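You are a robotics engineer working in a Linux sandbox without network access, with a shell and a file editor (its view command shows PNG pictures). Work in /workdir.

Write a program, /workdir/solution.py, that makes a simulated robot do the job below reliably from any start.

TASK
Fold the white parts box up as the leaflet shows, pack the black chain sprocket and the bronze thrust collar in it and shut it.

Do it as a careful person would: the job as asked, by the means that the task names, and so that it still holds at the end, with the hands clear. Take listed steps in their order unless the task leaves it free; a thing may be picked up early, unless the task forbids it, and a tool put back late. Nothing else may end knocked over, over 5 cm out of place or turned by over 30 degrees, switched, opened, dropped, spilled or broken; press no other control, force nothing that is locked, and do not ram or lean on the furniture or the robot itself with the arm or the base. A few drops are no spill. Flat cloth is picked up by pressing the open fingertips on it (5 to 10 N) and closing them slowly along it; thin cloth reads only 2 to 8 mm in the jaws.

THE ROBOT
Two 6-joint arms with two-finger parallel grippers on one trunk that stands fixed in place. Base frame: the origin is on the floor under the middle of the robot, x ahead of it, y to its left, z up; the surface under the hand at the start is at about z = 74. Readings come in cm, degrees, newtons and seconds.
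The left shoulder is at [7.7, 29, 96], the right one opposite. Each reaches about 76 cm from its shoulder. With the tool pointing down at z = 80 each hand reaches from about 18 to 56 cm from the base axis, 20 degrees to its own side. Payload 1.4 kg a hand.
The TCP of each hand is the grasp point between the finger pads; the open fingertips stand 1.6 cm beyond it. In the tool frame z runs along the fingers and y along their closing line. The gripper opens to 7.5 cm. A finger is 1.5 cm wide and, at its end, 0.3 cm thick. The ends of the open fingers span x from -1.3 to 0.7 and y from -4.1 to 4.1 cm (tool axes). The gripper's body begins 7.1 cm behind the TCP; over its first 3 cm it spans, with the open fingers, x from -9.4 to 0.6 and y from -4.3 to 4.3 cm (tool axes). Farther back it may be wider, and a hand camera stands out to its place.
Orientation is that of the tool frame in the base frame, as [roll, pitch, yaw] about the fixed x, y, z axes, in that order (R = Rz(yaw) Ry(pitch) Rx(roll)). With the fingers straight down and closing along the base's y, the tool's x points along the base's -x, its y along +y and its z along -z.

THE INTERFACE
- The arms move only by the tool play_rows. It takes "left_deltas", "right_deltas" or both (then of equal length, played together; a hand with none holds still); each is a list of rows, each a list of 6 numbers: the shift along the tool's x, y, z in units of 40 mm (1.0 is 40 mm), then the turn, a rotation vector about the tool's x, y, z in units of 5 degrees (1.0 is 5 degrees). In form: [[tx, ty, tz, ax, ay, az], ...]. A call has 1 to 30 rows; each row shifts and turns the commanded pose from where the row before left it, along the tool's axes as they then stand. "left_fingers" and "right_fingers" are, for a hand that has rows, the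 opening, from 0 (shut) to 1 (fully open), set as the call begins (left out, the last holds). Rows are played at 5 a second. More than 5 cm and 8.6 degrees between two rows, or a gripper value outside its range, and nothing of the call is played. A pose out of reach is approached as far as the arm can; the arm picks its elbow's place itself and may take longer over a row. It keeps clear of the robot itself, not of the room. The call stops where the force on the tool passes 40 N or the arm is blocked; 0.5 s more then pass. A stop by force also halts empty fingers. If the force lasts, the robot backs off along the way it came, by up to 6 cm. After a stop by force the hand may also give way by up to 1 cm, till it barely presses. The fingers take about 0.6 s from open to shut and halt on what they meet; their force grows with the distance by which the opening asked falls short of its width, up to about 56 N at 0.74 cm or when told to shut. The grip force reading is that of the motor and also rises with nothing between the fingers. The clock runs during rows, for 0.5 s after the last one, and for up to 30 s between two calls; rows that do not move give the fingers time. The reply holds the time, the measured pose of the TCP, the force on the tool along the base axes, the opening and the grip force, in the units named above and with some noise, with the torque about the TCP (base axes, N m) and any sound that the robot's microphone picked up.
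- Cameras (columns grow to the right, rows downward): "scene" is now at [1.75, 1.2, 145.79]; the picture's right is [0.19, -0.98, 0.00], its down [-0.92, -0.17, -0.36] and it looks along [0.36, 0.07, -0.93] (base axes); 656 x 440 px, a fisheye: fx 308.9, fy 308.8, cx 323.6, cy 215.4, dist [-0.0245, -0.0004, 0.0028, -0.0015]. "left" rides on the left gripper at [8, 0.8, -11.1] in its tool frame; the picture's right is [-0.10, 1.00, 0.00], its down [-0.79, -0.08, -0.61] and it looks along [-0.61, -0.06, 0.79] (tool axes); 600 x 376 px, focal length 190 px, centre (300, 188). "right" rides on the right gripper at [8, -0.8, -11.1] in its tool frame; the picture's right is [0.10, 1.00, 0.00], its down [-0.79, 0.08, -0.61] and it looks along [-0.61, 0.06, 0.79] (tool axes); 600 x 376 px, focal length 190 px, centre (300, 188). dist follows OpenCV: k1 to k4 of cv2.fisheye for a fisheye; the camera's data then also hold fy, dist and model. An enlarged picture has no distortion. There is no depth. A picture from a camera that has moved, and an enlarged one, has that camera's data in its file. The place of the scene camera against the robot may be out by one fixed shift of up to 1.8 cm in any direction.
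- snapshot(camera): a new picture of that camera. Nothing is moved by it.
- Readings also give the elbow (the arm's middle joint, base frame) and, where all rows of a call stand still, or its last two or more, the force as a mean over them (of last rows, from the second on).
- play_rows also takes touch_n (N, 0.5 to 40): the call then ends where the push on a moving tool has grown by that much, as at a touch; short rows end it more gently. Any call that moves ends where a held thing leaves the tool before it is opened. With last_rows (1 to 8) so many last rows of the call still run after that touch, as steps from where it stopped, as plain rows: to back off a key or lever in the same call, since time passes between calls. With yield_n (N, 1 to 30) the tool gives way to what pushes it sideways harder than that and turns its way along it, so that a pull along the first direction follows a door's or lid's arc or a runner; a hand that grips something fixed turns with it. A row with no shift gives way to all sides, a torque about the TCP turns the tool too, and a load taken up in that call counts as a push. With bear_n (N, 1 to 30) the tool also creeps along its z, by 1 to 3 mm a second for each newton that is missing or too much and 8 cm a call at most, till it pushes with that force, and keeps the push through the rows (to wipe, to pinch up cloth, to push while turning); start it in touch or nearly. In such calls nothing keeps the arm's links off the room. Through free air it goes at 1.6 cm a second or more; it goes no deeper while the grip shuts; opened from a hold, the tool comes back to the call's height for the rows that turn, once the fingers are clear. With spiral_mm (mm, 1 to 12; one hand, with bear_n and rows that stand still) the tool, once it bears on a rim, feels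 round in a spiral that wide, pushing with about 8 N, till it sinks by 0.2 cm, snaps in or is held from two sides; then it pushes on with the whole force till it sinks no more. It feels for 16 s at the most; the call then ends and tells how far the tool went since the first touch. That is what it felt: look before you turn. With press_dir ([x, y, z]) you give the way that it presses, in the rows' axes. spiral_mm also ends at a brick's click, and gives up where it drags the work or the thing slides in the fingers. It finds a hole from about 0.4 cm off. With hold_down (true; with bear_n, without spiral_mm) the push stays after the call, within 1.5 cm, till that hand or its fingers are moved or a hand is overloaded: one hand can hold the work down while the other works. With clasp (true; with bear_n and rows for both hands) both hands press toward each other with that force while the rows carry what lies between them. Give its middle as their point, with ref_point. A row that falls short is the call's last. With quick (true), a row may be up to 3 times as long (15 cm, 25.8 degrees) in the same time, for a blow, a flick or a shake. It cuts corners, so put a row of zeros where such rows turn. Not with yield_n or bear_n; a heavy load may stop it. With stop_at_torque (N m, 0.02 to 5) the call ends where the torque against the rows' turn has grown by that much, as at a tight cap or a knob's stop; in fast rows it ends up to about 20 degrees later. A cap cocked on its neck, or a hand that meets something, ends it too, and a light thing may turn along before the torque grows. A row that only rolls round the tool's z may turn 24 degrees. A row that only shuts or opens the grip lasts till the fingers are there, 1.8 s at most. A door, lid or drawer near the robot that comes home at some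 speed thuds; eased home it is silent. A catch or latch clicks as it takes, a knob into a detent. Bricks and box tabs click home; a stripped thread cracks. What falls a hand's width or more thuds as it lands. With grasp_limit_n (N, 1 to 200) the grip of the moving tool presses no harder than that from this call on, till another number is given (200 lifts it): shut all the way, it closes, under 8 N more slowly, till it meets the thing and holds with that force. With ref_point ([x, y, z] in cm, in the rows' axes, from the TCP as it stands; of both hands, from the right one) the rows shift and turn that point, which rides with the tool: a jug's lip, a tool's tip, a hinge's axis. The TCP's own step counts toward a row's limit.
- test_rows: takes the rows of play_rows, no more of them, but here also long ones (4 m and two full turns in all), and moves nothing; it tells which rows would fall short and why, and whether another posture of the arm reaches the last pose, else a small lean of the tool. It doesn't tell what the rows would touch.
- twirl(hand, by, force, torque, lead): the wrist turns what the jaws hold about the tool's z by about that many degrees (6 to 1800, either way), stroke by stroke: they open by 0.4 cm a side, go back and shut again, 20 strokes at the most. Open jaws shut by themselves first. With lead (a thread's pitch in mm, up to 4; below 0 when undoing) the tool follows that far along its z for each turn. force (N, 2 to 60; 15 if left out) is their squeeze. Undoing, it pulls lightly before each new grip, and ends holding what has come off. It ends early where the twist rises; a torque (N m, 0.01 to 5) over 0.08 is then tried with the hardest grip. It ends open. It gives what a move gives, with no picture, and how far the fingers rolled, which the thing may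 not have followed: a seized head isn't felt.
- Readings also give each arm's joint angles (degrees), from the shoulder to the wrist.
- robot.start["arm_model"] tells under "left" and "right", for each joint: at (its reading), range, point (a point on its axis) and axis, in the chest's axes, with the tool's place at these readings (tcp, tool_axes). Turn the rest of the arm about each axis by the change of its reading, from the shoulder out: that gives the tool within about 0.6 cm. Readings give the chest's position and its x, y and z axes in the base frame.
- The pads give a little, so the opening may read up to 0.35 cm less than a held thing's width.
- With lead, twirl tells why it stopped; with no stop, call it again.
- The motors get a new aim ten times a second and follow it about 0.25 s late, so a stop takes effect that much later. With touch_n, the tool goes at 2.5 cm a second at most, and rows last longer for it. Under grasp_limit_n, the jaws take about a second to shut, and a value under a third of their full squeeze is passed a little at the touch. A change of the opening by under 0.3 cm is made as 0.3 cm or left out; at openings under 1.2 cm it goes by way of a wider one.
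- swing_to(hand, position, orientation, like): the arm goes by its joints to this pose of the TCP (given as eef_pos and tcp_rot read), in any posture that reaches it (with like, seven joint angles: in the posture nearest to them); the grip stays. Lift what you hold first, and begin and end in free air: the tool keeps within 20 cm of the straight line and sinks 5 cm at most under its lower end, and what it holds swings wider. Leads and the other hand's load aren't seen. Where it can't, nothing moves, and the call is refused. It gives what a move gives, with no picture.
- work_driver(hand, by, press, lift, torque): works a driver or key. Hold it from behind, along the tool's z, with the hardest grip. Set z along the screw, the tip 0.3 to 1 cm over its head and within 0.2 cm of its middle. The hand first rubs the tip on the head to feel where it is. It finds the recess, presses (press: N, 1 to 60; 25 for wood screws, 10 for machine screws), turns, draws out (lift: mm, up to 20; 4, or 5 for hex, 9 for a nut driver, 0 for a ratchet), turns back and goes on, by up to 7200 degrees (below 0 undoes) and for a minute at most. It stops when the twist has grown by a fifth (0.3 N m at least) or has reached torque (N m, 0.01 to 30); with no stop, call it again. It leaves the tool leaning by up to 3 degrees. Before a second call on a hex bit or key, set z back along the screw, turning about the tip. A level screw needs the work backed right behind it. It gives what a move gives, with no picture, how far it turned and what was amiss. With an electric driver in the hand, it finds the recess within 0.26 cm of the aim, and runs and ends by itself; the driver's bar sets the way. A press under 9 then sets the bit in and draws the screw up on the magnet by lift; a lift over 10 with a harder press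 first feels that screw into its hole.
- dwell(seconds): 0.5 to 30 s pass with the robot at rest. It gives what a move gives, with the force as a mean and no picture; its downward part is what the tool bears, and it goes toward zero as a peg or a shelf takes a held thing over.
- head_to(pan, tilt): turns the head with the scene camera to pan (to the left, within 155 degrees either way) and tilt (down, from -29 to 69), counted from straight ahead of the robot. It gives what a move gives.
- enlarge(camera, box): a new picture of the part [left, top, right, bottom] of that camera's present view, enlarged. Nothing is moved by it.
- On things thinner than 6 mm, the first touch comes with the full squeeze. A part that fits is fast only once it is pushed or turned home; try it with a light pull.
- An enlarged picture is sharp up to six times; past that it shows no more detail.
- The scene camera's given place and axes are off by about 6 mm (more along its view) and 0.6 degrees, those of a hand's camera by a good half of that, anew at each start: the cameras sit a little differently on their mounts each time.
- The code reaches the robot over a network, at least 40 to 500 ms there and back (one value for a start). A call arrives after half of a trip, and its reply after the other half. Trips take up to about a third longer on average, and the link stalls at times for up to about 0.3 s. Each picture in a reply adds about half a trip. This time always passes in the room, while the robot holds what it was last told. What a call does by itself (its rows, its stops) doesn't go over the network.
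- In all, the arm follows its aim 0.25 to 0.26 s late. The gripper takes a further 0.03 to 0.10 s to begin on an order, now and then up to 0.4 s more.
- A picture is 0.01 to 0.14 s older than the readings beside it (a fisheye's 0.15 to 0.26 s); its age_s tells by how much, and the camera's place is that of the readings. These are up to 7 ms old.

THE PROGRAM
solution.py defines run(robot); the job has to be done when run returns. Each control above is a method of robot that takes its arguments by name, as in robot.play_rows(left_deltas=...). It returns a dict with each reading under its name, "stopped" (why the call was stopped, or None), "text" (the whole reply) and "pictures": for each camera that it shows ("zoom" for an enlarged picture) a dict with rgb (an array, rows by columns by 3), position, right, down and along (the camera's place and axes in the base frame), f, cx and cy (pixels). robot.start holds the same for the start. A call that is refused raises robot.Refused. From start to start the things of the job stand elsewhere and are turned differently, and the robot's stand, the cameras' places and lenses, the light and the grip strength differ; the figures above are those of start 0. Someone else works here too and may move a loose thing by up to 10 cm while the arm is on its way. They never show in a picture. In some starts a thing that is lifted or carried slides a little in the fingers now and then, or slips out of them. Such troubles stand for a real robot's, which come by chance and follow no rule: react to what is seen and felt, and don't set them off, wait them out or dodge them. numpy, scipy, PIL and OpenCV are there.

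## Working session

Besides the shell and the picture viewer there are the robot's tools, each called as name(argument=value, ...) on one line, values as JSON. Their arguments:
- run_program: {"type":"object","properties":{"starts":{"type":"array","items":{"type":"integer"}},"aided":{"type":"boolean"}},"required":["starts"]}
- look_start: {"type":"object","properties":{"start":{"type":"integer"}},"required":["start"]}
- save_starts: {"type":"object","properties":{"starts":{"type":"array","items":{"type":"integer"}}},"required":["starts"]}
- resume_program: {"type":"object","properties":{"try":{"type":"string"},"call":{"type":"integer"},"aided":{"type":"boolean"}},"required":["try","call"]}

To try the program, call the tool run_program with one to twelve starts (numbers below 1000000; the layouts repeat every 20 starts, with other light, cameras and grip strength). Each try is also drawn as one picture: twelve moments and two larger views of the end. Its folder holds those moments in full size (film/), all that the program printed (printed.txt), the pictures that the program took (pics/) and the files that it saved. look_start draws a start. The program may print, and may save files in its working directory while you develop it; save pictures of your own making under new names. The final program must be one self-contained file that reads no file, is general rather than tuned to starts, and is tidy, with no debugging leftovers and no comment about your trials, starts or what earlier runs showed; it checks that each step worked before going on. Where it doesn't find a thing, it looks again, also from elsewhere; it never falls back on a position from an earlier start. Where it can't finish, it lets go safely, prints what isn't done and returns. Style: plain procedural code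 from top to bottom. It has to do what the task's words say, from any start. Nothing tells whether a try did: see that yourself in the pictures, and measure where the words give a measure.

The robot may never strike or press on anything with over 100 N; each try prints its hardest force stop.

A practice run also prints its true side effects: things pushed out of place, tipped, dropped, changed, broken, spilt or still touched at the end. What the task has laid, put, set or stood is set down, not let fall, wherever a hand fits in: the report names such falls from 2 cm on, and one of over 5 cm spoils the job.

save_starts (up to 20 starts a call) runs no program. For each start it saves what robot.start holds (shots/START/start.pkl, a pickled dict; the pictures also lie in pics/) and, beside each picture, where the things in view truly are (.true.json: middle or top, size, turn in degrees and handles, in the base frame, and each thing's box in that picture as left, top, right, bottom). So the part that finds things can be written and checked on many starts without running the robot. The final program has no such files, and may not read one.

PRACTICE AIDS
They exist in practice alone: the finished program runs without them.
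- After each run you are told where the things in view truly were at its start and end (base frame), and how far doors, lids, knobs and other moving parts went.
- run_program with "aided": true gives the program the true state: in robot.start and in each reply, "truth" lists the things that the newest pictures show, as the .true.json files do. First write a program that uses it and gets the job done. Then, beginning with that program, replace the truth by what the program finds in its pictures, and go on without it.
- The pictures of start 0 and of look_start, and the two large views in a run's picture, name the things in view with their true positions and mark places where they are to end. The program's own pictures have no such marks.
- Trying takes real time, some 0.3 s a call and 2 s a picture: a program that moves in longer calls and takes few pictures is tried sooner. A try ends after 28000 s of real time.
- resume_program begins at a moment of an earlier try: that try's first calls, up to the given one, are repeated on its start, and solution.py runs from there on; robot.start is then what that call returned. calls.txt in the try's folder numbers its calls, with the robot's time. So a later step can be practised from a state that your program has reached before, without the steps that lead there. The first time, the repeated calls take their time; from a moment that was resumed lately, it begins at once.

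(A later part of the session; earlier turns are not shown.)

```bash
cd /workdir; cat src/a_arm.py src/b_box.py src/c_motion.py
```

```text
"""Folds the white parts box, packs the sprocket and the collar in it and shuts it.

Lengths are in cm. The box frame has its origin on the table under the middle of the
box's floor, u across the box, v towards the lid and w up.
"""
from contextlib import suppress
from functools import partial
from itertools import product
from types import SimpleNamespace

import cv2
import numpy as np
from scipy.ndimage import map_coordinates
from scipy.spatial.transform import Rotation

TABLE = 74.0
HANDS = ("left", "right")
S = SimpleNamespace()  # the robot, its arms and the estimate of the scene


class Failed(Exception):
    """A step that can't be finished."""


# ---------------------------------------------------------------- arm geometry

JOINTS = [0, 1, 3, 4, 5, 6]  # the real joints among the seven that are read
OPEN = 7.5


def spin(axis, angle):
    """Rotation about x, y or z (0, 1, 2) by an angle or an array of angles."""
    R = np.zeros(np.shape(angle) + (3, 3))
    i, j = (axis + 1) % 3, (axis + 2) % 3
    R[..., axis, axis] = 1
    R[..., i, i] = R[..., j, j] = np.cos(angle)
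    R[..., j, i] = np.sin(angle)
    R[..., i, j] = -np.sin(angle)
    return R


def matrix(vector):
    return Rotation.from_rotvec(vector).as_matrix()


def rotvec(R):
    return Rotation.from_matrix(R).as_rotvec()


def norm(vectors):
    return np.linalg.norm(vectors, axis=-1)


def make_arm(start, hand):
    """Link lengths and joint ranges from the robot's own arm model."""
    model = start["arm_model"][hand]
    point, axis = np.array(model["point"])[JOINTS], np.array(model["axis"])[JOINTS]
    at = np.radians(model["at"])[JOINTS]
    wrist = point[5] + (point[4] - point[5]) @ axis[5] * axis[5]
    fore = point[3] - point[2]
    return SimpleNamespace(
        hand=hand,
        loaded=False,
        sign=axis[0, 2],
        base=np.r_[point[0, :2], point[1, 2]] + np.round(start["chest position"], 1),
        links=np.array([norm((point[1] - point[0])[:2]), norm(point[2] - point[1]),
                        norm(fore), norm(wrist - point[3])]),
        bend=at[1] + at[2] - np.arctan2(norm(fore[:2]), fore[2]),
        wrist=np.array(model["tool_axes"]) @ (wrist - model["tcp"]),
        limits=np.radians(model["range"])[JOINTS])


def forward(arm, q):
    """The joints' points and axes, the TCP and the tool's axes for joint angles q (..., 6)."""
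    q1, q2, q3, q4, q5, q6 = np.moveaxis(q, -1, 0)
    plane = spin(2, arm.sign * q1)
    points = [arm.base + 0 * plane[..., 0]]
    for length, pitch in zip(arm.links, (np.pi / 2, q2, q2 + q3 - arm.bend, q2 + q3 + q4)):
        points.append(points[-1] + length * (plane @ spin(1, pitch))[..., 2])
    pitched = plane @ spin(1, q2 + q3 + q4)
    R = pitched @ spin(0, arm.sign * (q5 - np.pi / 2)) @ spin(2, arm.sign * q6)
    axes = [arm.sign * plane[..., 2], plane[..., 1], plane[..., 1], plane[..., 1],
            arm.sign * pitched[..., 0], arm.sign * R[..., 2]]
    return np.stack(points + points[-1:], -2), np.stack(axes, -2), points[-1] - R @ arm.wrist, R


def inverse(arm, p, R):
    """Joint angles for TCP poses, without regard to the joints' ranges."""
    shoulder, upper, fore, drop = arm.links
    W = p + R @ arm.wrist - arm.base
    azimuth = np.arctan2(W[..., 1], W[..., 0])
    M = spin(2, -azimuth) @ R
    pitch = np.arctan2(M[..., 0, 2], M[..., 2, 2]) % (2 * np.pi)
    r = norm(W[..., :2]) - shoulder - drop * np.sin(pitch)
    z = W[..., 2] - drop * np.cos(pitch)
    elbow = np.arccos(np.clip((r * r + z * z - upper ** 2 - fore ** 2) / (2 * upper * fore), -1, 1))
    q2 = np.arctan2(r, z) - np.arctan2(fore * np.sin(elbow), upper + fore * np.cos(elbow))
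    q3 = elbow + arm.bend
    return np.stack([arm.sign * azimuth, q2, q3, pitch - q2 - q3,
                     np.pi / 2 - arm.sign * np.arcsin(M[..., 1, 2]),
                     arm.sign * np.arctan2(M[..., 1, 0], M[..., 1, 1])], -1)


def slack(arm, q):
    """How far (degrees) the joints are from their stops and the elbow from being stretched."""
    room = np.minimum(q - arm.limits[:, 0], arm.limits[:, 1] - q).min(-1)
    return np.degrees(np.minimum(room, q[..., 2] - arm.bend - 0.25))


def sag(arm, q):
    """By how much the links hang off the motors' angles under their weight."""
    points, axes, p, R = forward(arm, q)
    tool = p + R @ [-4.4, 0, -10]
    loads = np.stack([tool, points[..., 3, :], tool, tool, tool, tool], -2)
    torque = (np.cross(loads - points, [0, 0, -0.01]) * axes).sum(-1)
    return np.radians([0, 3, 0, 8.5, 6, 0]) * torque


def balls(arm, q, opening):
    """Spheres (x, y, z, radius) that fill out the gripper, the wrist and the arm."""
    finger = [(0.05, 0.12, 1.2, 0.45), (0.1, 0.3, -1, 0.6), (-2, 0.3, -1, 0.6), (-0.2, 0.6, -3.5, 0.9),
              (-2.2, 0.6, -3.5, 0.9), (-4.2, 0.6, -3.5, 0.9), (-0.5, 1.2, -6, 1.2), (-3.2, 1.2, -6, 1.2),
              (-5.8, 1.2, -6, 1.2), (-8.4, 1.2, -6.4, 1.2)]
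    tool = [(x, side * (opening / 2 + y), z, r) for x, y, z, r in finger for side in (1, -1)]
    tool += [(x, y, -8.6, 1.5) for x in (-8.2, -5.7, -3.2, -0.7) for y in (-3.4, 0, 3.4)]
    tool += [(-4.4, 0, z, 3.2) for z in (-11, -14, -17)]
    tool = np.array(tool + [(8.7, 0, -12, 1.8), (1.5, 0, -12.3, 0.6), (4.5, 0, -12.3, 0.6)])
    points, axes, p, R = forward(arm, q)
    shoulder, elbow, knuckle, wrist = np.moveaxis(points[..., 1:5, :], -2, 0)
    centres = [wrist - 2.4 * arm.sign * axes[..., 4, :], (wrist + knuckle) / 2]
    centres += [elbow + (knuckle - elbow) * t for t in np.linspace(0, 1, 7)]
    centres += [shoulder + (elbow - shoulder) * t for t in (0.3, 0.5, 0.7, 0.85)]
    centres = np.concatenate([p[..., None, :] + tool[:, :3] @ np.swapaxes(R, -1, -2),
                              np.stack(centres, -2)], -2)
    return centres, np.r_[tool[:, 3], 3.0, 3.0, [3.5] * 11]


# ---------------------------------------------------------------- the blank

HALF_CARD = 0.15


def mirrored(half):
    return half + [(-u, v) for u, v in reversed(half)]


def make_panels():
    """Each panel: its parent, a point on its crease, the way it lies from there, its outline."""
    panels = {
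        "floor": (None, (0, 0), (0, 1), mirrored([(7.65, -7.65), (7.65, 7.65)])),
        "front": ("floor", (0, -7.65), (0, -1), mirrored([(7.82, -13.19), (7.82, -7.65)])),
        "top": ("front", (0, -13.19), (0, -1), mirrored([(7.45, -13.84), (7.45, -13.19)])),
        "inner": ("top", (0, -13.84), (0, -1), mirrored([(7.1, -19.2), (7.42, -13.84)])),
        "back": ("floor", (0, 7.65), (0, 1), mirrored([(7.66, 7.65), (7.66, 13.14)])),
        "lid": ("back", (0, 13.14), (0, 1), mirrored([(7.25, 13.14), (7.25, 27.49)])),
        "flap": ("lid", (0, 27.49), (0, 1), mirrored([(6.76, 27.49), (5.56, 32.2)]))}
    side = [(7.65, -7.35), (13.17, -7.35), (13.17, 7.35), (7.65, 7.35)]
    ear = [(8.0, 7.35), (12.98, 7.35), (12.98, 11.33), (11.98, 13.35), (8.0, 13.35)]
    wing = [(7.22, 13.84), (8.14, 14.04), (9.23, 14.77), (10.57, 16.43), (11.9, 19.0), (11.9, 25.05),
            (7.22, 26.89)]
    for s in (-1, 1):
        panels["side", s] = ("floor", (s * 7.65, 0), (s, 0), np.array(side)[::s] * (s, 1))
        panels["wing", s] = ("lid", (s * 7.22, 0), (s, 0), np.array(wing)[::s] * (s, 1))
        for t in (-1, 1):
            panels["ear", s, t] = (("side", s), (0, t * 7.35), (0, t), np.array(ear)[::s * t] * (s, t))
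    return panels


PANELS = make_panels()
NAMES = list(PANELS)


def lineage(name):
    return [] if name is None else [name] + lineage(PANELS[name][0])


MOVES = np.array([[crease in lineage(name) for crease in NAMES] for name in NAMES])


def list_edges(step=0.5):
    """Points along the floor's slots, both rims of all cut edges and the creases; their normals and panels."""
    points, normals = [], []
    for s in (-1, 1):
        points += [(s * u, -7 - 0.24 * t, HALF_CARD) for u in np.arange(2.8, 5.7, step) for t in (-1, 1)]
        normals += [(0, t, 0) for _ in np.arange(2.8, 5.7, step) for t in (-1, 1)]
        points += [(s * 4.2 - 1.8 * t, -7, HALF_CARD) for t in (-1, 1)] * 4
        normals += [(t, 0, 0) for t in (-1, 1)] * 4
    owners = [0] * len(points)
    for k, (name, (_, _, _, outline)) in enumerate(PANELS.items()):
        creases = [PANELS[other][1:3] for other in NAMES[1:] if name in (other, PANELS[other][0])]
        for a, b in zip(np.array(outline), np.roll(outline, -1, axis=0)):
            length = norm(b - a)
            folded = any(max(abs((a - at) @ out), abs((b - at) @ out)) < 0.1 for at, out in creases)
            count = int(length / step / (1 + 0.5 * folded)) * (length > 1)
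            for t in (np.arange(count) + 0.8) / (count + 0.6):
                u, v = a + (b - a) * t
                tab = name == "inner" and v < -19.19 and 2.2 < abs(u) < 6.1
                if not tab or 2.8 < abs(u) < 5.5:
                    for w in (0,) if folded else (HALF_CARD, -HALF_CARD):
                        points.append((u, v - 0.3 * tab, w))
                        normals.append(((b - a)[1] / length, (a - b)[0] / length, 0))
                        owners.append(k)
    return np.array(points), np.array(normals), np.array(owners)


EDGE, EDGE_OUT, EDGE_PANEL = list_edges()
EDGE_FOLDED = EDGE[:, 2] == 0

# The estimate: the box's x, y and yaw, its creases' angles, each arm's joint offsets and camera
# mount, the scene camera's mount, and the play of the joints in the newest picture.
POSE = slice(0, 3)
CREASES = slice(3, 17)
MOUNT = {"left": slice(17, 29), "right": slice(29, 41), "scene": slice(41, 47)}
PLAY = slice(47, 53)
SLOT = {name: 2 + k for k, name in enumerate(NAMES)}


def angle(name):
    return np.degrees(S.x[SLOT[name]])


def panel_frames(x):
    """For each panel, the rotation and shift from the flat blank to the room, and its crease."""
    turns, shifts = [spin(2, x[2])], [np.array([x[0], x[1], TABLE + HALF_CARD])]
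    axes, pivots = [np.array([0, 0, 1.0])], [shifts[0]]
    for name in NAMES[1:]:
        parent, at, out, _ = PANELS[name]
        R, t = turns[NAMES.index(parent)], shifts[NAMES.index(parent)]
        at, axis = np.array([*at, 0]), np.array([out[1], -out[0], 0.0])
        fold = spin(int(out[0] != 0), x[SLOT[name]] * axis.sum())
        turns.append(R @ fold)
        shifts.append(t + R @ (at - fold @ at))
        axes.append(R @ axis)
        pivots.append(t + R @ at)
    return np.array(turns), np.array(shifts), np.array(axes), np.array(pivots)


# ---------------------------------------------------------------- moving the arms

LAG_UP = np.radians([0.42, 1.12, 0.85, 1.25, 1.1, 0.9])  # how far friction makes the joints trail
LAG_DOWN = np.radians([0.45, 1.45, 1.05, 1.3, 1.1, 1.0])
BACKLASH = np.array([0.42, 0.08, 0.04, 0.03, 0.13, 0.07])  # the links trail by this share of it again
STIFFNESS = np.array([70, 80, 80, 10, 10, 10]) * 100.0  # N cm per radian
DOWN = np.diag([-1.0, 1, -1])
TIP = np.array([0.05, 0, 1.6])  # between the fingertips, in the tool frame


def other(arm):
    return S.arms[HANDS[arm.hand == "left"]]


def read(reply):
    """Takes in the readings of a reply."""
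    for hand, arm in S.arms.items():
        R = Rotation.from_euler("xyz", reply[hand + "_tcp_rot"], degrees=True).as_matrix()
        arm.q = inverse(arm, np.array(reply[hand + "_eef_pos"]), R)
        arm.opening, arm.felt = reply[hand + "_opening"], np.array(reply[hand + "_force"])
        if reply["stopped"]:
            arm.sent, arm.adrift = arm.q, True
    return reply


def to_room(points, R):
    """Poses in the box frame as poses in the room."""
    turn = spin(2, S.x[2])
    return np.array(points, float) @ turn.T + [S.x[0], S.x[1], TABLE], turn @ R


def to_box(point, R):
    turn = spin(2, S.x[2])
    return (point - [S.x[0], S.x[1], TABLE]) @ turn, turn.T @ R


def aims_for(arm, points, R, at=TIP):
    """The joint readings at which the tool's point `at` truly is at these poses in the room."""
    q = inverse(arm, points - R @ at, R)
    return q - S.x[MOUNT[arm.hand]][:6] - sag(arm, q)


def pose_at(arm, aim, at=TIP):
    _, _, p, R = forward(arm, link_angles(arm, aim, 0, S.x))
    return p + R @ at, R


def where(arm, at=TIP):
    """Where a point of the tool is now, in the box frame."""
    _, _, p, R = forward(arm, link_angles(arm, arm.q, arm.sent - arm.q, S.x))
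    return (p + R @ at - [S.x[0], S.x[1], TABLE]) @ spin(2, S.x[2])


def straight(start, poses, speed, turn_speed):
    """A pose for each row along straight lines from start through these poses."""
    points, turns = [], []
    for (p0, R0), (p1, R1) in zip([start] + poses, poses):
        turn = rotvec(R0.T @ R1)
        count = int(max(norm(p1 - p0) / speed, np.degrees(norm(turn)) / turn_speed) * 5) + 1
        shares = np.arange(1, count + 1)[:, None] / count
        points.append(p0 + (p1 - p0) * shares)
        turns.append(R0 @ matrix(turn * shares))
    return np.concatenate(points), np.concatenate(turns)


def play(arm, aims, opening=None, force=None, at=TIP, **options):
    """Runs the joints through these aims, leading them by their lag and by the force to be given."""
    if slack(arm, np.array(aims)).min() < -2:
        raise Failed(f"a pose is out of the {arm.hand} arm's reach")
    start_force = arm.force
    arm.force = start_force if force is None else spin(2, S.x[2]) @ force
    rows, (_, _, p0, R0) = [], forward(arm, arm.sent)
    for k, aim in enumerate(aims):
        points, axes, p, R = forward(arm, aim)
        push = start_force + (arm.force - start_force) * (k + 1) / len(aims)
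        give = np.cross(axes, p + R @ at - points) @ push / STIFFNESS
        arm.lag = np.clip(arm.lag + 12 * (aim - arm.aim), -LAG_DOWN, LAG_UP)
        arm.aim, arm.sent = aim, np.clip(aim + arm.lag * (1 + BACKLASH) + give, *arm.limits.T)
        for p1, R1 in zip(*straight((p0, R0), [forward(arm, arm.sent)[2:]], 24, 42)):
            rows.append(np.r_[(p1 - p0) @ R0 / 4, np.degrees(rotvec(R0.T @ R1)) / 5].tolist())
            p0, R0 = p1, R1
    if opening is not None:
        options = {arm.hand + "_fingers": float(np.clip(opening / OPEN, 0, 1)), "grasp_limit_n": 200, **options}
    for k in range(0, len(rows), 30):
        reply = read(S.robot.play_rows(**{arm.hand + "_deltas": rows[k:k + 30]}, **options))
        S.heard += reply["text"]
        if "left the tool" in str(reply["stopped"]) and not arm.loaded:  # card that bends away between the fingers
            if norm(other(arm).force):
                play(other(arm), [other(arm).aim] * 2)
            return play(arm, aims[np.argmin(norm(np.array(aims) - arm.q)):], at=at, **options)
        if reply["stopped"] or "out of reach" in reply["text"]:
            arm.sent = arm.q
            arrived = norm(pose_at(arm, arm.q)[0] - pose_at(arm, arm.aim)[0]) < 1.6
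            if arrived and "blocked" in str(reply["stopped"]) and norm(start_force) + norm(arm.force) > 3:
                return  # a pressing hand counts as blocked
            arm.aim, arm.force = arm.q, np.zeros(3)
            raise Failed(f"the {arm.hand} hand stopped short: {reply['stopped'] or 'out of reach'}")


def move(arm, poses, at=TIP, speed=8, turn_speed=30, rows=0, **options):
    """Takes the tool's point `at` through poses of the box frame, in at least so many rows."""
    way = straight(pose_at(arm, arm.aim, at), [to_room(*pose) for pose in poses], speed, turn_speed)
    aims = list(aims_for(arm, *way, at))
    play(arm, aims + aims[-1:] * max(1, int(rows) - len(aims)), at=at, **options)


def swing(arm, aim):
    """Goes there by the robot's own means, which also sets the commanded pose anew."""
    _, _, p, R = forward(arm, aim)
    try:
        read(S.robot.swing_to(hand=arm.hand, position=p.tolist(), like=np.insert(np.degrees(aim), 2, 0).tolist(),
                              orientation=Rotation.from_matrix(R).as_euler("xyz", degrees=True).tolist()))
    except S.robot.Refused as refusal:
        raise Failed(f"the {arm.hand} arm finds no way: {refusal}") from refusal
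    arm.sent, arm.aim, arm.force, arm.adrift = aim, arm.q, np.zeros(3), False
    arm.lag = np.clip(aim - arm.q, -LAG_DOWN, LAG_UP)


def glide(arm, aim, **options):
    """Goes there through free air, all joints turning evenly; the arm draws back where something is in its way."""
    distance = norm(forward(arm, aim)[2] - forward(arm, arm.aim)[2])
    shares = np.linspace(0, 1, int(max(distance / 4, np.degrees(abs(aim - arm.aim).max()) / 7)) + 2)[1:, None]
    bows = np.arange(4)[:, None, None] * np.sin(np.pi * shares) * np.radians([0, -9, 6, 1, 0, 0])
    paths = arm.aim + (aim - arm.aim) * shares + bows
    centres, radii = balls(arm, paths, OPEN)
    ease = np.minimum((room_gap(centres) - radii).min(2), slack(arm, paths))
    path = paths[np.argmax(np.minimum(ease, 2).sum(1) - 0.3 * np.arange(4))]
    play(arm, list(path) + [aim], force=np.zeros(3), **options)


def pointing(heading, lean=0, towards=0):
    """The tool pointing down, its camera towards heading, its top leaning that way (degrees)."""
    axis = spin(2, np.radians(towards))[:, 1]
    return matrix(axis * np.radians(lean)) @ spin(2, np.radians(heading + 180)) @ DOWN


def rise(arm, height):
    """Lifts the fingertips straight up to that height over the table, if they are lower."""
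    point, R = pose_at(arm, arm.aim)
    if point[2] < TABLE + height - 0.5:
        aims = aims_for(arm, *straight((point, R), [(np.r_[point[:2], TABLE + height], R)], 12, 30))
        play(arm, list(np.clip(aims, *(arm.limits + [0.03, -0.03]).T)), force=np.zeros(3))


def parked(arm, wrist):
    """The joints with the hand out of the way at its own side, the last one at this angle."""
    return np.r_[inverse(arm, np.array([27, -38 * arm.sign, 99.0]), DOWN)[:5], wrist]


def park(arm):
    if norm(parked(arm, arm.aim[5]) - arm.aim) > 0.1:
        rise(arm, S.safe_height)
        glide(arm, parked(arm, arm.aim[5]))


def travel(arm, point, R, opening, alone=True):
    """Takes a hand over the box's walls to a pose above them."""
    goal = aims_for(arm, *to_room(point, R))
    if alone:
        park(other(arm))
    elif abs(goal[5] - arm.aim[5]) > 0.5:
        glide(arm, parked(arm, goal[5]))
    if norm(pose_at(arm, goal)[0] - pose_at(arm, arm.aim)[0]) > 7 or norm(goal - arm.aim) > 0.5:
        rise(arm, S.safe_height)
    glide(arm, goal, opening=opening)
    if arm.adrift:
        swing(arm, goal)


def touch_down(arm, pose, force, **options):
    """Comes down gently on this pose and presses with that force."""
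    move(arm, [(pose[0] + [0, 0, 1], pose[1])], **options)
    move(arm, [pose], speed=1.5, force=[0, 0, -force], rows=6)
```

```bash
cd /workdir; cat src/g_fold.py
```

```text
# ---------------------------------------------------------------- folding flaps that lie on the table

KEPT = 0.59  # the share of a bend that a crease keeps when it has been held for some seconds
HOLD_ROWS = 22
MOST_LEAN = 42
PINCH_LEAN = -12


def arc(start, end, step=5.5):
    return np.linspace(start, end, int(abs(end - start) / step) + 2)


def expect(name, degrees):
    """Notes about where a crease should now rest, and that the box may have shifted."""
    S.x[SLOT[name]] = np.radians(degrees)
    loosen(POSE, [0.75, 0.75, 0.03])


def leaning(work, lean):
    """The tool with its fingers closing across the crease and its top leaning inwards."""
    return pointing(work.heading, lean, np.degrees(np.arctan2(-work.out[1], -work.out[0])))


def slope(work, degrees):
    return work.out * np.cos(np.radians(degrees)) + [0, 0, np.sin(np.radians(degrees))]


def pinned(work, inside, lean, opening, up=0):
    """The pose with the inner fingertip on the card, that far inside the crease."""
    point = work.origin - inside * work.out + [0, 0, 2 * HALF_CARD + up]
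    return point + slope(work, lean) * opening / 2, leaning(work, lean)


def on_flap(work, radius, degrees):
    """The pose with the fingers along the flap."""
    return work.origin + [0, 0, HALF_CARD] + radius * slope(work, degrees), leaning(work, degrees - 90)


def ways_to_fold(name, low_only=False):
    """Each hand and heading that might work across this flap's crease."""
    _, at, out, outline = PANELS[name]
    ways, out = [], np.array([*out, 0.0])
    for arm in S.arms.values():
        for heading in (90, 270) if out[0] else (0, 180):
            along = [0, 22 * (name[0] == "wing"), 0] + 3.2 * (name == "flap") * pointing(heading)[:, 0]
            work = SimpleNamespace(arm=arm, name=name, heading=heading, out=out, origin=along + [*at, 0],
                                   length=((np.array(outline) - at) @ out[:2]).max())
            poses = [pinned(work, 1, -7, OPEN), pinned(work, 2, -3, OPEN, 10), pinned(work, 1, MOST_LEAN, 6.5)]
            if not low_only:
                poses += [on_flap(work, r, 90 + PINCH_LEAN) for r in (2, 8)] + [pinned(work, 4.4, 32, 1.5)]
                poses += [on_flap(work, 2.5, 90 + MOST_LEAN), round_edge(work, 22)[0]]
            work.poses, work.ready = [(arm, poses, 6)], poses[1]
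            ways.append(work)
    return ways


def pin(work, inside, lean, force):
    """Sets the open fingers across the flap and presses the inner one on the card."""
    move(work.arm, [pinned(work, inside, lean, OPEN, up) for up in (6, 1)], opening=OPEN)
    move(work.arm, [pinned(work, inside, lean, OPEN, -0.3)], speed=2, force=[0, 0, -4], rows=4)
    move(work.arm, [pinned(work, inside, lean, OPEN)], force=[0, 0, -force], rows=6)


def unpin(work, inside, lean):
    move(work.arm, [pinned(work, inside, lean - 6, OPEN)], opening=OPEN, force=[0, 0, -4], rows=3)
    move(work.arm, [pinned(work, inside, 15, OPEN, 4)], force=[0, 0, 0])
    expect(work.name, 25)


def pick_up(work, tilt):
    """Spans a flat flap with the fingertips, one in its crease and one at its edge, and tips it up."""
    arm, span, away = work.arm, work.length - 0.58, work.origin - to_box(work.arm.base, DOWN)[0]
    far = work.out @ away / norm(away)  # under load the tool tips towards the robot
    lean = np.interp(angle(work.name), [0, 15], [tilt - 5.2 + 1.3 * far, -1])
    pin(work, OPEN - 0.55 - work.length, lean, 22 + 4 * far)
    move(arm, [pinned(work, 0.7, lean, span + 0.5)], rows=5, opening=span)
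    for goal, turn_speed in ((4, 7), (MOST_LEAN, 20)):
        if arm.opening > span + 0.07:
            poses, lean = [pinned(work, 0.5, x, span + 0.4 - x / 60) for x in arc(lean, goal)[1:]], goal
            move(arm, poses, turn_speed=turn_speed, force=[0, 0, goal / 10 - 21 - 3 * far])
    if lean == MOST_LEAN:
        move(arm, poses[-1:], force=[0, 0, -13], rows=HOLD_ROWS)
    unpin(work, 0.8, lean)


def prise(work, most):
    """Pins the blank with one fingertip and levers a low flap up with the other, at most to this angle."""
    arm, reach = work.arm, work.length * np.cos(np.radians(angle(work.name)))
    inside = OPEN - 0.55 - reach
    pin(work, inside, -1, 22)
    narrowest = np.cos(np.radians([MOST_LEAN, most - MOST_LEAN])) @ [inside, work.length]
    move(arm, [pinned(work, inside, -1, OPEN - 0.55)], rows=4, opening=narrowest, grasp_limit_n=10)
    gap = max(arm.opening, work.length + 0.5)
    poses = [pinned(work, gap - reach, x, gap - x / 60) for x in arc(4, MOST_LEAN)]
    move(arm, poses[:1], turn_speed=7, force=[0, 0, np.clip(arm.felt[2] - 22, -3, 5) - 22])
    move(arm, poses, force=[0, 0, arm.force[2] + 4])
    move(arm, poses[-1:], force=[0, 0, -14], rows=HOLD_ROWS)
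    unpin(work, gap - reach, MOST_LEAN)


def round_edge(work, degrees):
    """The pose with the fingers round the edge of a flap at this angle, their opening and their depth."""
    R, edge = leaning(work, PINCH_LEAN), on_flap(work, work.length, degrees)[0]
    depth = np.clip(edge[2] - 1, 1, 2.3)
    gap = depth * np.tan(np.radians(90 + PINCH_LEAN - degrees)) + 0.4
    return (edge + depth * R[:, 2] - slope(work, PINCH_LEAN) * gap / 2, R), gap + 2, depth


def bend(work, top):
    """Pinches a raised flap by its edge and bends it that far. Tells whether the fingers got hold of it."""
    (tips, R), opening, depth = round_edge(work, angle(work.name))
    arm, radius = work.arm, work.length - depth
    move(arm, [(tips - (depth + 2) * R[:, 2], R), (tips, R)], opening=opening)
    move(arm, [(tips, R)], opening=0, rows=4, grasp_limit_n=20)
    if arm.opening > 1:
        move(arm, [(tips, R)], opening=opening, rows=2)
        move(arm, [(tips - (depth + 2) * R[:, 2], R)])
        return False
    move(arm, [on_flap(work, radius, x) for x in arc(90 + PINCH_LEAN, top)], force=[0, 0, -4], opening=0, grasp_limit_n=45)
    move(arm, [on_flap(work, radius, top)], rows=HOLD_ROWS)
    move(arm, [on_flap(work, radius, x) for x in arc(top, 90 + PINCH_LEAN)], force=[0, 0, 0])
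    move(arm, [on_flap(work, radius, 90 + PINCH_LEAN)], opening=4, rows=2)
    move(arm, [on_flap(work, work.length + 1, 90 + PINCH_LEAN)])
    expect(work.name, KEPT * top)
    return True


def press_over(work, top):
    """Pins the blank with one fingertip, closes the other over a standing flap and holds it bent."""
    arm = work.arm
    inside = min(OPEN - 0.8 - work.length * np.cos(np.radians(angle(work.name))), 4.5)
    pin(work, inside, 0, 16)
    for degrees, lean, rows in ((90, 15, 3), (122, 32, 3), (top, 32, 30), (122, 32, 3), (70, 10, 3)):
        a, b = np.radians([degrees, lean])
        gap = inside * np.cos(b) + work.length * np.cos(a - b)
        if degrees > 90 + lean:
            gap = (inside * np.sin(a) + HALF_CARD * (1 + np.cos(a))) / np.sin(a - b)
        move(arm, [pinned(work, inside, lean, gap)], opening=gap - 0.2, rows=rows, grasp_limit_n=30)
    move(arm, [pinned(work, inside, 10, gap, 0.5), pinned(work, inside, 0, gap, 6)], force=[0, 0, 0])
    expect(work.name, KEPT * top)


def fold_flap(ways, least, most=172):
    """Raises a flap off the table and overbends it, at most so far, until it stays at no less than this angle."""
    name, top, too_low = ways[0].name, None, 38
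    for tilt in (0, 1.5, -1.5) * 4:
        work = arrive(ways)
        start = angle(name)
        if start > least:
            return
        S.doubt = {name: (0, 120)}
        if start < 13:
            pick_up(work, tilt)
        elif start < too_low:
            prise(work, most)
        elif start < 56:
            too_low = too_low if bend(work, min(most, 90 + MOST_LEAN)) else 56
        else:
            top = min(top + (least + 5 - start) / KEPT if top else (least + 5) / KEPT, most)
            press_over(work, top)
    raise Failed(f"the {name} won't stay up")
```

```bash
cd /workdir; cat src/e_plan.py src/f_look.py
```

```text
# ---------------------------------------------------------------- placing the box within the arms' reach

def room_gap(points):
    """Distance from the robot's own base plate, from the leaflet and from the higher bench at the table's end."""
    x, y, z = np.moveaxis(points, -1, 0)
    plate = np.stack([x - 17, z - 86.5], -1)
    plate = norm(np.maximum(plate, 0)) + np.minimum(plate.max(-1), 0)
    along, behind, up = np.moveaxis((points - S.leaflet.foot) @ S.leaflet.axes, -1, 0)
    leaflet = np.max([-behind, abs(along) - S.leaflet.half_width, up - 32], 0) - 0.7
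    return np.min([plate, leaflet, np.max([S.table_edge + 26 - x, y - S.table_end - 3, z - 100], 0)], 0)


def parts_gap(points):
    """Distance from the parts that lie on the table."""
    gaps = [norm(points - [*place, TABLE]) - 2.8 for place in S.parts]
    return np.min(gaps + [np.full(points.shape[:-1], 99)], 0)


def blank_rims(boxes):
    """Points along the blank's edges with the box in each of these places."""
    turns, shifts = panel_frames(np.r_[0, 0, 0, S.x[3:]])[:2]
    rim = (np.einsum("nij,nj->ni", turns[EDGE_PANEL], EDGE) + shifts[EDGE_PANEL])[::8]
    return (spin(2, boxes[:, None, 2]) @ rim[..., None])[..., 0] + np.c_[boxes[:, :2], 0 * boxes[:, 0]][:, None]


def margins(way, boxes):
    """How easily (1 is enough) the arms take a way's poses with the box in each of these places."""
    turn, shift = spin(2, boxes[:, None, 2]), np.c_[boxes[:, :2], np.full(len(boxes), TABLE)][:, None]
    aims = []
    for arm, poses, _ in way.poses:
        points, R = map(np.array, zip(*poses))
        aims.append(aims_for(arm, (turn @ points[..., None])[..., 0] + shift, turn @ R))
    margin = np.min([slack(arm, q).min(1) / 4 for (arm, _, _), q in zip(way.poses, aims)], 0)
    for group in np.array_split(np.nonzero(margin > 0)[0], len(boxes) // 100 + 1):
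        if not len(group):
            continue
        bodies = [balls(arm, q[group], opening) for (arm, _, opening), q in zip(way.poses, aims)]
        gaps = [(np.minimum(room_gap(centres), parts_gap(centres)) - radii).min((1, 2)) for centres, radii in bodies]
        if len(bodies) == 2:
            (a, radii), (b, _) = bodies
            gaps.append((norm(a[:, :, :, None] - b[:, :, None]) - radii[:, None] - radii).min((1, 2, 3)) - 4.5)
        margin[group] = np.minimum(margin[group], np.min(gaps, 0))
    return margin


def blank_margins(boxes):
    """How well (1 is enough) the blank lies on the table and clear of other things in these places."""
    points = blank_rims(boxes)
    height = points[..., 2] - TABLE
    under_plate = np.where(height < 4, 5, 1) * (points[..., 0] < 25)
    gaps = np.minimum(room_gap(points + under_plate[..., None] * [1, 0, 0]), parts_gap(points) - 1.2 - 0.9 * height)
    spine = spin(2, boxes[:, None, 2])[..., :2, :2] @ np.array(mirrored([(6, -14), (6, 24)]))[..., None]
    on_table = spine[..., 0] + boxes[:, None, :2] - [S.table_edge, S.table_end]
    return np.minimum(gaps.min(1), on_table.min((1, 2)))


SLIP = 0.2  # how much farther pressing fingertips go than the blank under them


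def walls_up():
    return [s for s in (-1, 1) if angle(("side", s)) > 60]


def ways_to_shift():
    """Holds for moving the box: on a side wall or, while there is none, on its floor."""
    holds = [(np.array([s * 8, 0, 3.2]), pointing(heading)) for s in walls_up() for heading in (90, 270)]
    holds = holds or [(np.array([0, 0, 0.3]), pointing(heading)) for heading in (0, 90, 180, 270)]
    return [SimpleNamespace(arm=arm, hold=(point, R), ready=(np.r_[point[:2], 9], R),
                            poses=[(arm, [(point, R), (np.r_[point[:2], 9], R)], 6)])
            for arm in S.arms.values() for point, R in holds]


def drag(way, goal):
    """Slides the flat blank there under the open fingertips."""
    shift, press = np.r_[goal[:2] - S.x[:2], 0], 9
    touch_down(way.arm, way.hold, press)
    way.arm.force = 0.6 * press * shift / max(norm(shift), 3) - [0, 0, press]
    S.x[POSE] += (1 + SLIP) * shift
    move(way.arm, [way.hold])
    move(way.arm, [way.hold], force=[0, 0, -press], rows=2)
    move(way.arm, [(way.hold[0] + [0, 0, 0.3], way.hold[1])], force=[0, 0, 0], rows=2)
    S.x[POSE] -= SLIP * shift
    forget(POSE, [2.2, 2.2, 0.1])


def carry(way, goal):
    """Slides and turns the box there by a side wall."""
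    move(way.arm, [way.hold], opening=5)
    move(way.arm, [way.hold], opening=0, rows=4, grasp_limit_n=45)
    if way.arm.opening > 1:
        raise Failed("the side wall isn't in the fingers")
    S.x[POSE] = goal
    move(way.arm, [way.hold], turn_speed=20)
    move(way.arm, [way.hold], opening=4, rows=2)
    forget(POSE, [1.2, 1.2, 0.07])


def station(ways):
    """The best of these ways to do a step, after moving the box to where there is a good one."""
    for moves in range(6):
        here = S.x[None, POSE]
        ease = [margins(way, here)[0] for way in ways]
        if min(max(ease), blank_margins(here)[0] + 1.5) > (1, 0.7, 0.5)[min(moves, 2)] or angle("back") > 40:
            return ways[np.argmax(ease)]
        yaws = S.x[2] + np.radians(np.arange(-48, 49, 8) if walls_up() else 0)
        boxes = np.stack(np.meshgrid(np.arange(26, 47, 1.5), np.arange(-12, 36, 3.0), yaws), -1).reshape(-1, 3)
        boxes = boxes[(blank_margins(boxes) > 0.7) & (blank_margins((boxes + here) / 2) > min(0, *blank_margins(here)))]
        holds = ways_to_shift()
        ends = boxes + (0 if walls_up() else SLIP) * (boxes - here)
        reach = np.array([np.minimum(margins(hold, ends), margins(hold, here)) for hold in holds])
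        suited = reach.max(0) > 0.7
        score = 100 * suited - 0.025 * norm(boxes[:, :2] - here[:, :2]) - abs(boxes[:, 2] - here[:, 2])
        for step, weight in zip([ways] + S.next_steps, (1, 0.5, 0.5, 0.5, 0.5)):
            ease = np.max([margins(way, boxes[suited]) for way in step], 0)
            score[suited] += weight * np.clip(ease, -10 * (step is ways), 2.5)
            suited[suited] = ease > 1.5
        hold = holds[reach[:, score.argmax()].argmax()]
        travel(hold.arm, *hold.ready, OPEN)
        look(hold.arm)
        (carry if walls_up() else drag)(hold, boxes[score.argmax()])
        move(hold.arm, [hold.ready])
        look(hold.arm)
    raise Failed("the box can't be brought within reach")


def arrive(ways):
    """The way to do a step, with its hand over its place and the box seen from there."""
    for _ in range(3):
        last = S.way if S.doubt and any(way is S.way for way in ways) else None
        S.way = way = last or station(ways)
        travel(way.arm, *way.ready, OPEN)
        look(way.arm)
        if margins(way, S.x[None, POSE])[0] > 0.45 or angle("back") > 40:
            return way
    raise Failed("the box doesn't stay within reach")


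# ---------------------------------------------------------------- looking about

HEAD_POSES = ((10, 62), (-10, 55), (30, 68))  # pan and tilt


def picture(camera):
    return make_view(camera, S.robot.snapshot(camera=camera)["pictures"][camera])


def overview(pan, tilt):
    """A picture of the table from the head, with both arms out of the way."""
    for arm in S.arms.values():
        park(arm)
    read(S.robot.head_to(pan=pan, tilt=tilt))
    return picture("scene")


def from_above(view, xs, ys, height=0):
    """The picture's colours on a level grid over the table, the grid, and where it is in view."""
    points = np.stack(np.meshgrid(xs, ys, TABLE + height, indexing="ij"), -1)[:, :, 0]
    eye, axes, _ = camera_pose(view, S.x)
    pixels = project(view, eye, axes, points)
    colours = cv2.remap(view.rgb, pixels.astype(np.float32), None, cv2.INTER_LINEAR) + 5.0
    return colours, points[..., :2], in_plain_view(view, S.x, eye, points, pixels)


def largest(mask):
    mask = cv2.morphologyEx(mask.astype(np.uint8), cv2.MORPH_OPEN, np.ones((3, 3)))
    _, labels, stats, _ = cv2.connectedComponentsWithStats(mask, connectivity=4)
    if len(stats) < 2:
        raise Failed("the table and the leaflet aren't seen")
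    return labels == 1 + stats[1:, cv2.CC_STAT_AREA].argmax()


def survey(view):
    """Finds the table's near and right edges and the leaflet's foot, by their tints beside the blank's."""
    colours, grid, _ = from_above(view, np.arange(8, 85, 0.5), np.arange(-55, 65, 0.5))
    warmth = colours[..., 0] / colours[..., 2]
    warmth /= np.median(warmth[norm(grid - S.x[:2]) < 7])
    wood = largest(warmth > 1.3)
    S.table_edge = np.percentile(grid[wood.argmax(0), 0, 0][wood.sum(0) > 40], 30)
    S.table_end = np.median(grid[0, wood.argmax(1), 1][wood.sum(1) > 40])
    hull = cv2.convexHull(grid[largest((warmth < 0.87) & (grid[..., 0] > S.table_edge + 10))].astype(np.float32))
    corners = cv2.approxPolyDP(hull, 1.2, True)[:, 0]
    sides = np.roll(corners, -1, axis=0) - corners
    k = np.argmin(sides[:, 1] + corners[:, 0] + sides[:, 0] / 2)
    S.leaflet = SimpleNamespace(foot=np.r_[corners[k] + sides[k] / 2, TABLE], half_width=norm(sides[k]) / 2 + 2,
                                axes=spin(2, np.arctan2(sides[k, 1], sides[k, 0])) @ spin(0, np.radians(-20)))


def find_discs(view, xs, ys, least=0.22):
    """The places of round, dark things of the parts' size on the table, the plainest first."""
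    colours, grid, free = from_above(view, xs, ys, 0.5)
    light = np.log(colours)
    across, along = np.meshgrid(*[np.arange(-4.5, 4.6, xs[1] - xs[0])] * 2)
    radius, sector = np.hypot(across, along), np.arctan2(across, along) // (np.pi / 4) % 8

    def mean(image, zone):
        return cv2.filter2D(image, -1, zone / zone.sum(), borderType=cv2.BORDER_REPLICATE)

    inside = [mean(light, (abs(radius - 1.9) < 0.6) & (sector == k)) for k in range(8)]
    around = [mean(light, (abs(radius - 3.4) < 0.6) & (sector == k)) for k in range(8)]
    contrast = np.sort(np.minimum(np.subtract(around, inside), 1), 0)
    score = (contrast[:2].mean(0) + contrast.mean(0)).max(-1) / 2 * (mean(free * 1.0, radius < 3.2) > 0.9)
    places = []
    while score.max() > least and len(places) < 3:
        best = grid.reshape(-1, 2)[score.argmax()]
        weight = np.maximum(score - 0.8 * score.max(), 0) * (norm(grid - best) < 2)
        places.append((grid * weight[..., None]).sum((0, 1)) / weight.sum())
        score[norm(grid - best) < 5] = 0
    return places


def find_box(shift, turn):
    """Finds the box from the head, up to so many cm and degrees from where it is thought to be."""
    for pan, tilt in HEAD_POSES:
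        view, before = overview(pan, tilt), S.x.copy()
        S.x = search_pose(view, S.x, shift, turn, 1.4, S.doubt)
        forget(POSE, [2, 2, 0.08])
        if see(view, S.doubt):
            S.doubt, S.way = {name: (angle(name) - 15, angle(name) + 15) for name in S.doubt}, None
            return view
        S.x = before
    raise Failed("the box isn't found")


def find_parts(count):
    """Finds up to so many parts on the table from the head, and lists the darker one first."""
    S.parts = []
    for pan, tilt in HEAD_POSES * (count > 0):
        view = overview(pan, tilt)
        places = find_discs(view, np.arange(S.table_edge, 75, 0.4), np.arange(S.table_end, 55, 0.4))
        places = [place for place in places if room_gap(np.r_[place, TABLE]) > 1 and norm(place - S.x[:2]) > 9][:count]
        places.sort(key=lambda place: from_above(view, *(place[:, None] + np.arange(-2, 2.1)))[0][..., 0].mean())
        S.parts = max(S.parts, places, key=len)
        if len(places) == count:
            return


def look(arm):
    """Finds the box and the angles of the creases in doubt in a new picture of this hand's camera."""
    if not see(picture(arm.hand), S.doubt):
        raise Failed("the box isn't seen")
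    S.doubt = {}


def calibrate(arm):
    """Learns how a hand and its camera are off their readings, by looking at the blank in several ways."""
    side, found = -arm.sign, 0
    middle = np.array([31, side * np.clip(side * S.x[1], -2, 28), TABLE + 10])
    for shift, turn, lean, towards in (([0, 3, 3], 0, 0, 0), ([3, 6, 0], -70, 15, 180), ([-1, 0, 0], 15, 20, 90),
                                       ([-2, 5, -2], -80, 15, 0)):
        glide(arm, aims_for(arm, middle + np.multiply(shift, [1, side, 1]),
                            pointing(180 + side * turn, lean, side * towards)), opening=OPEN)
        view = picture(arm.hand)
        fit_fingertips(view)
        found += see(view, {}, roughly=found < 2)
    park(arm)
    if found < 2:
        raise Failed(f"the {arm.hand} hand's camera doesn't make out the blank")


def get_ready(robot):
    """Parks the arms and finds the things on the table."""
    S.robot, S.arms = robot, {hand: make_arm(robot.start, hand) for hand in HANDS}
    S.safe_height, S.next_steps, S.parts, S.doubt, S.way, S.heard = 8, [], [], {}, None, ""
    S.table_edge, S.table_end, S.leaflet = 10, -100, SimpleNamespace(foot=0, axes=np.eye(3), half_width=0)
    read(robot.start)
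    start_estimate(38, 15, 0)
    for arm in S.arms.values():
        swing(arm, parked(arm, 0))
    survey(find_box(22, 180))
    find_parts(2)
    if len(S.parts) < 2:
        raise Failed("a part isn't found")
```

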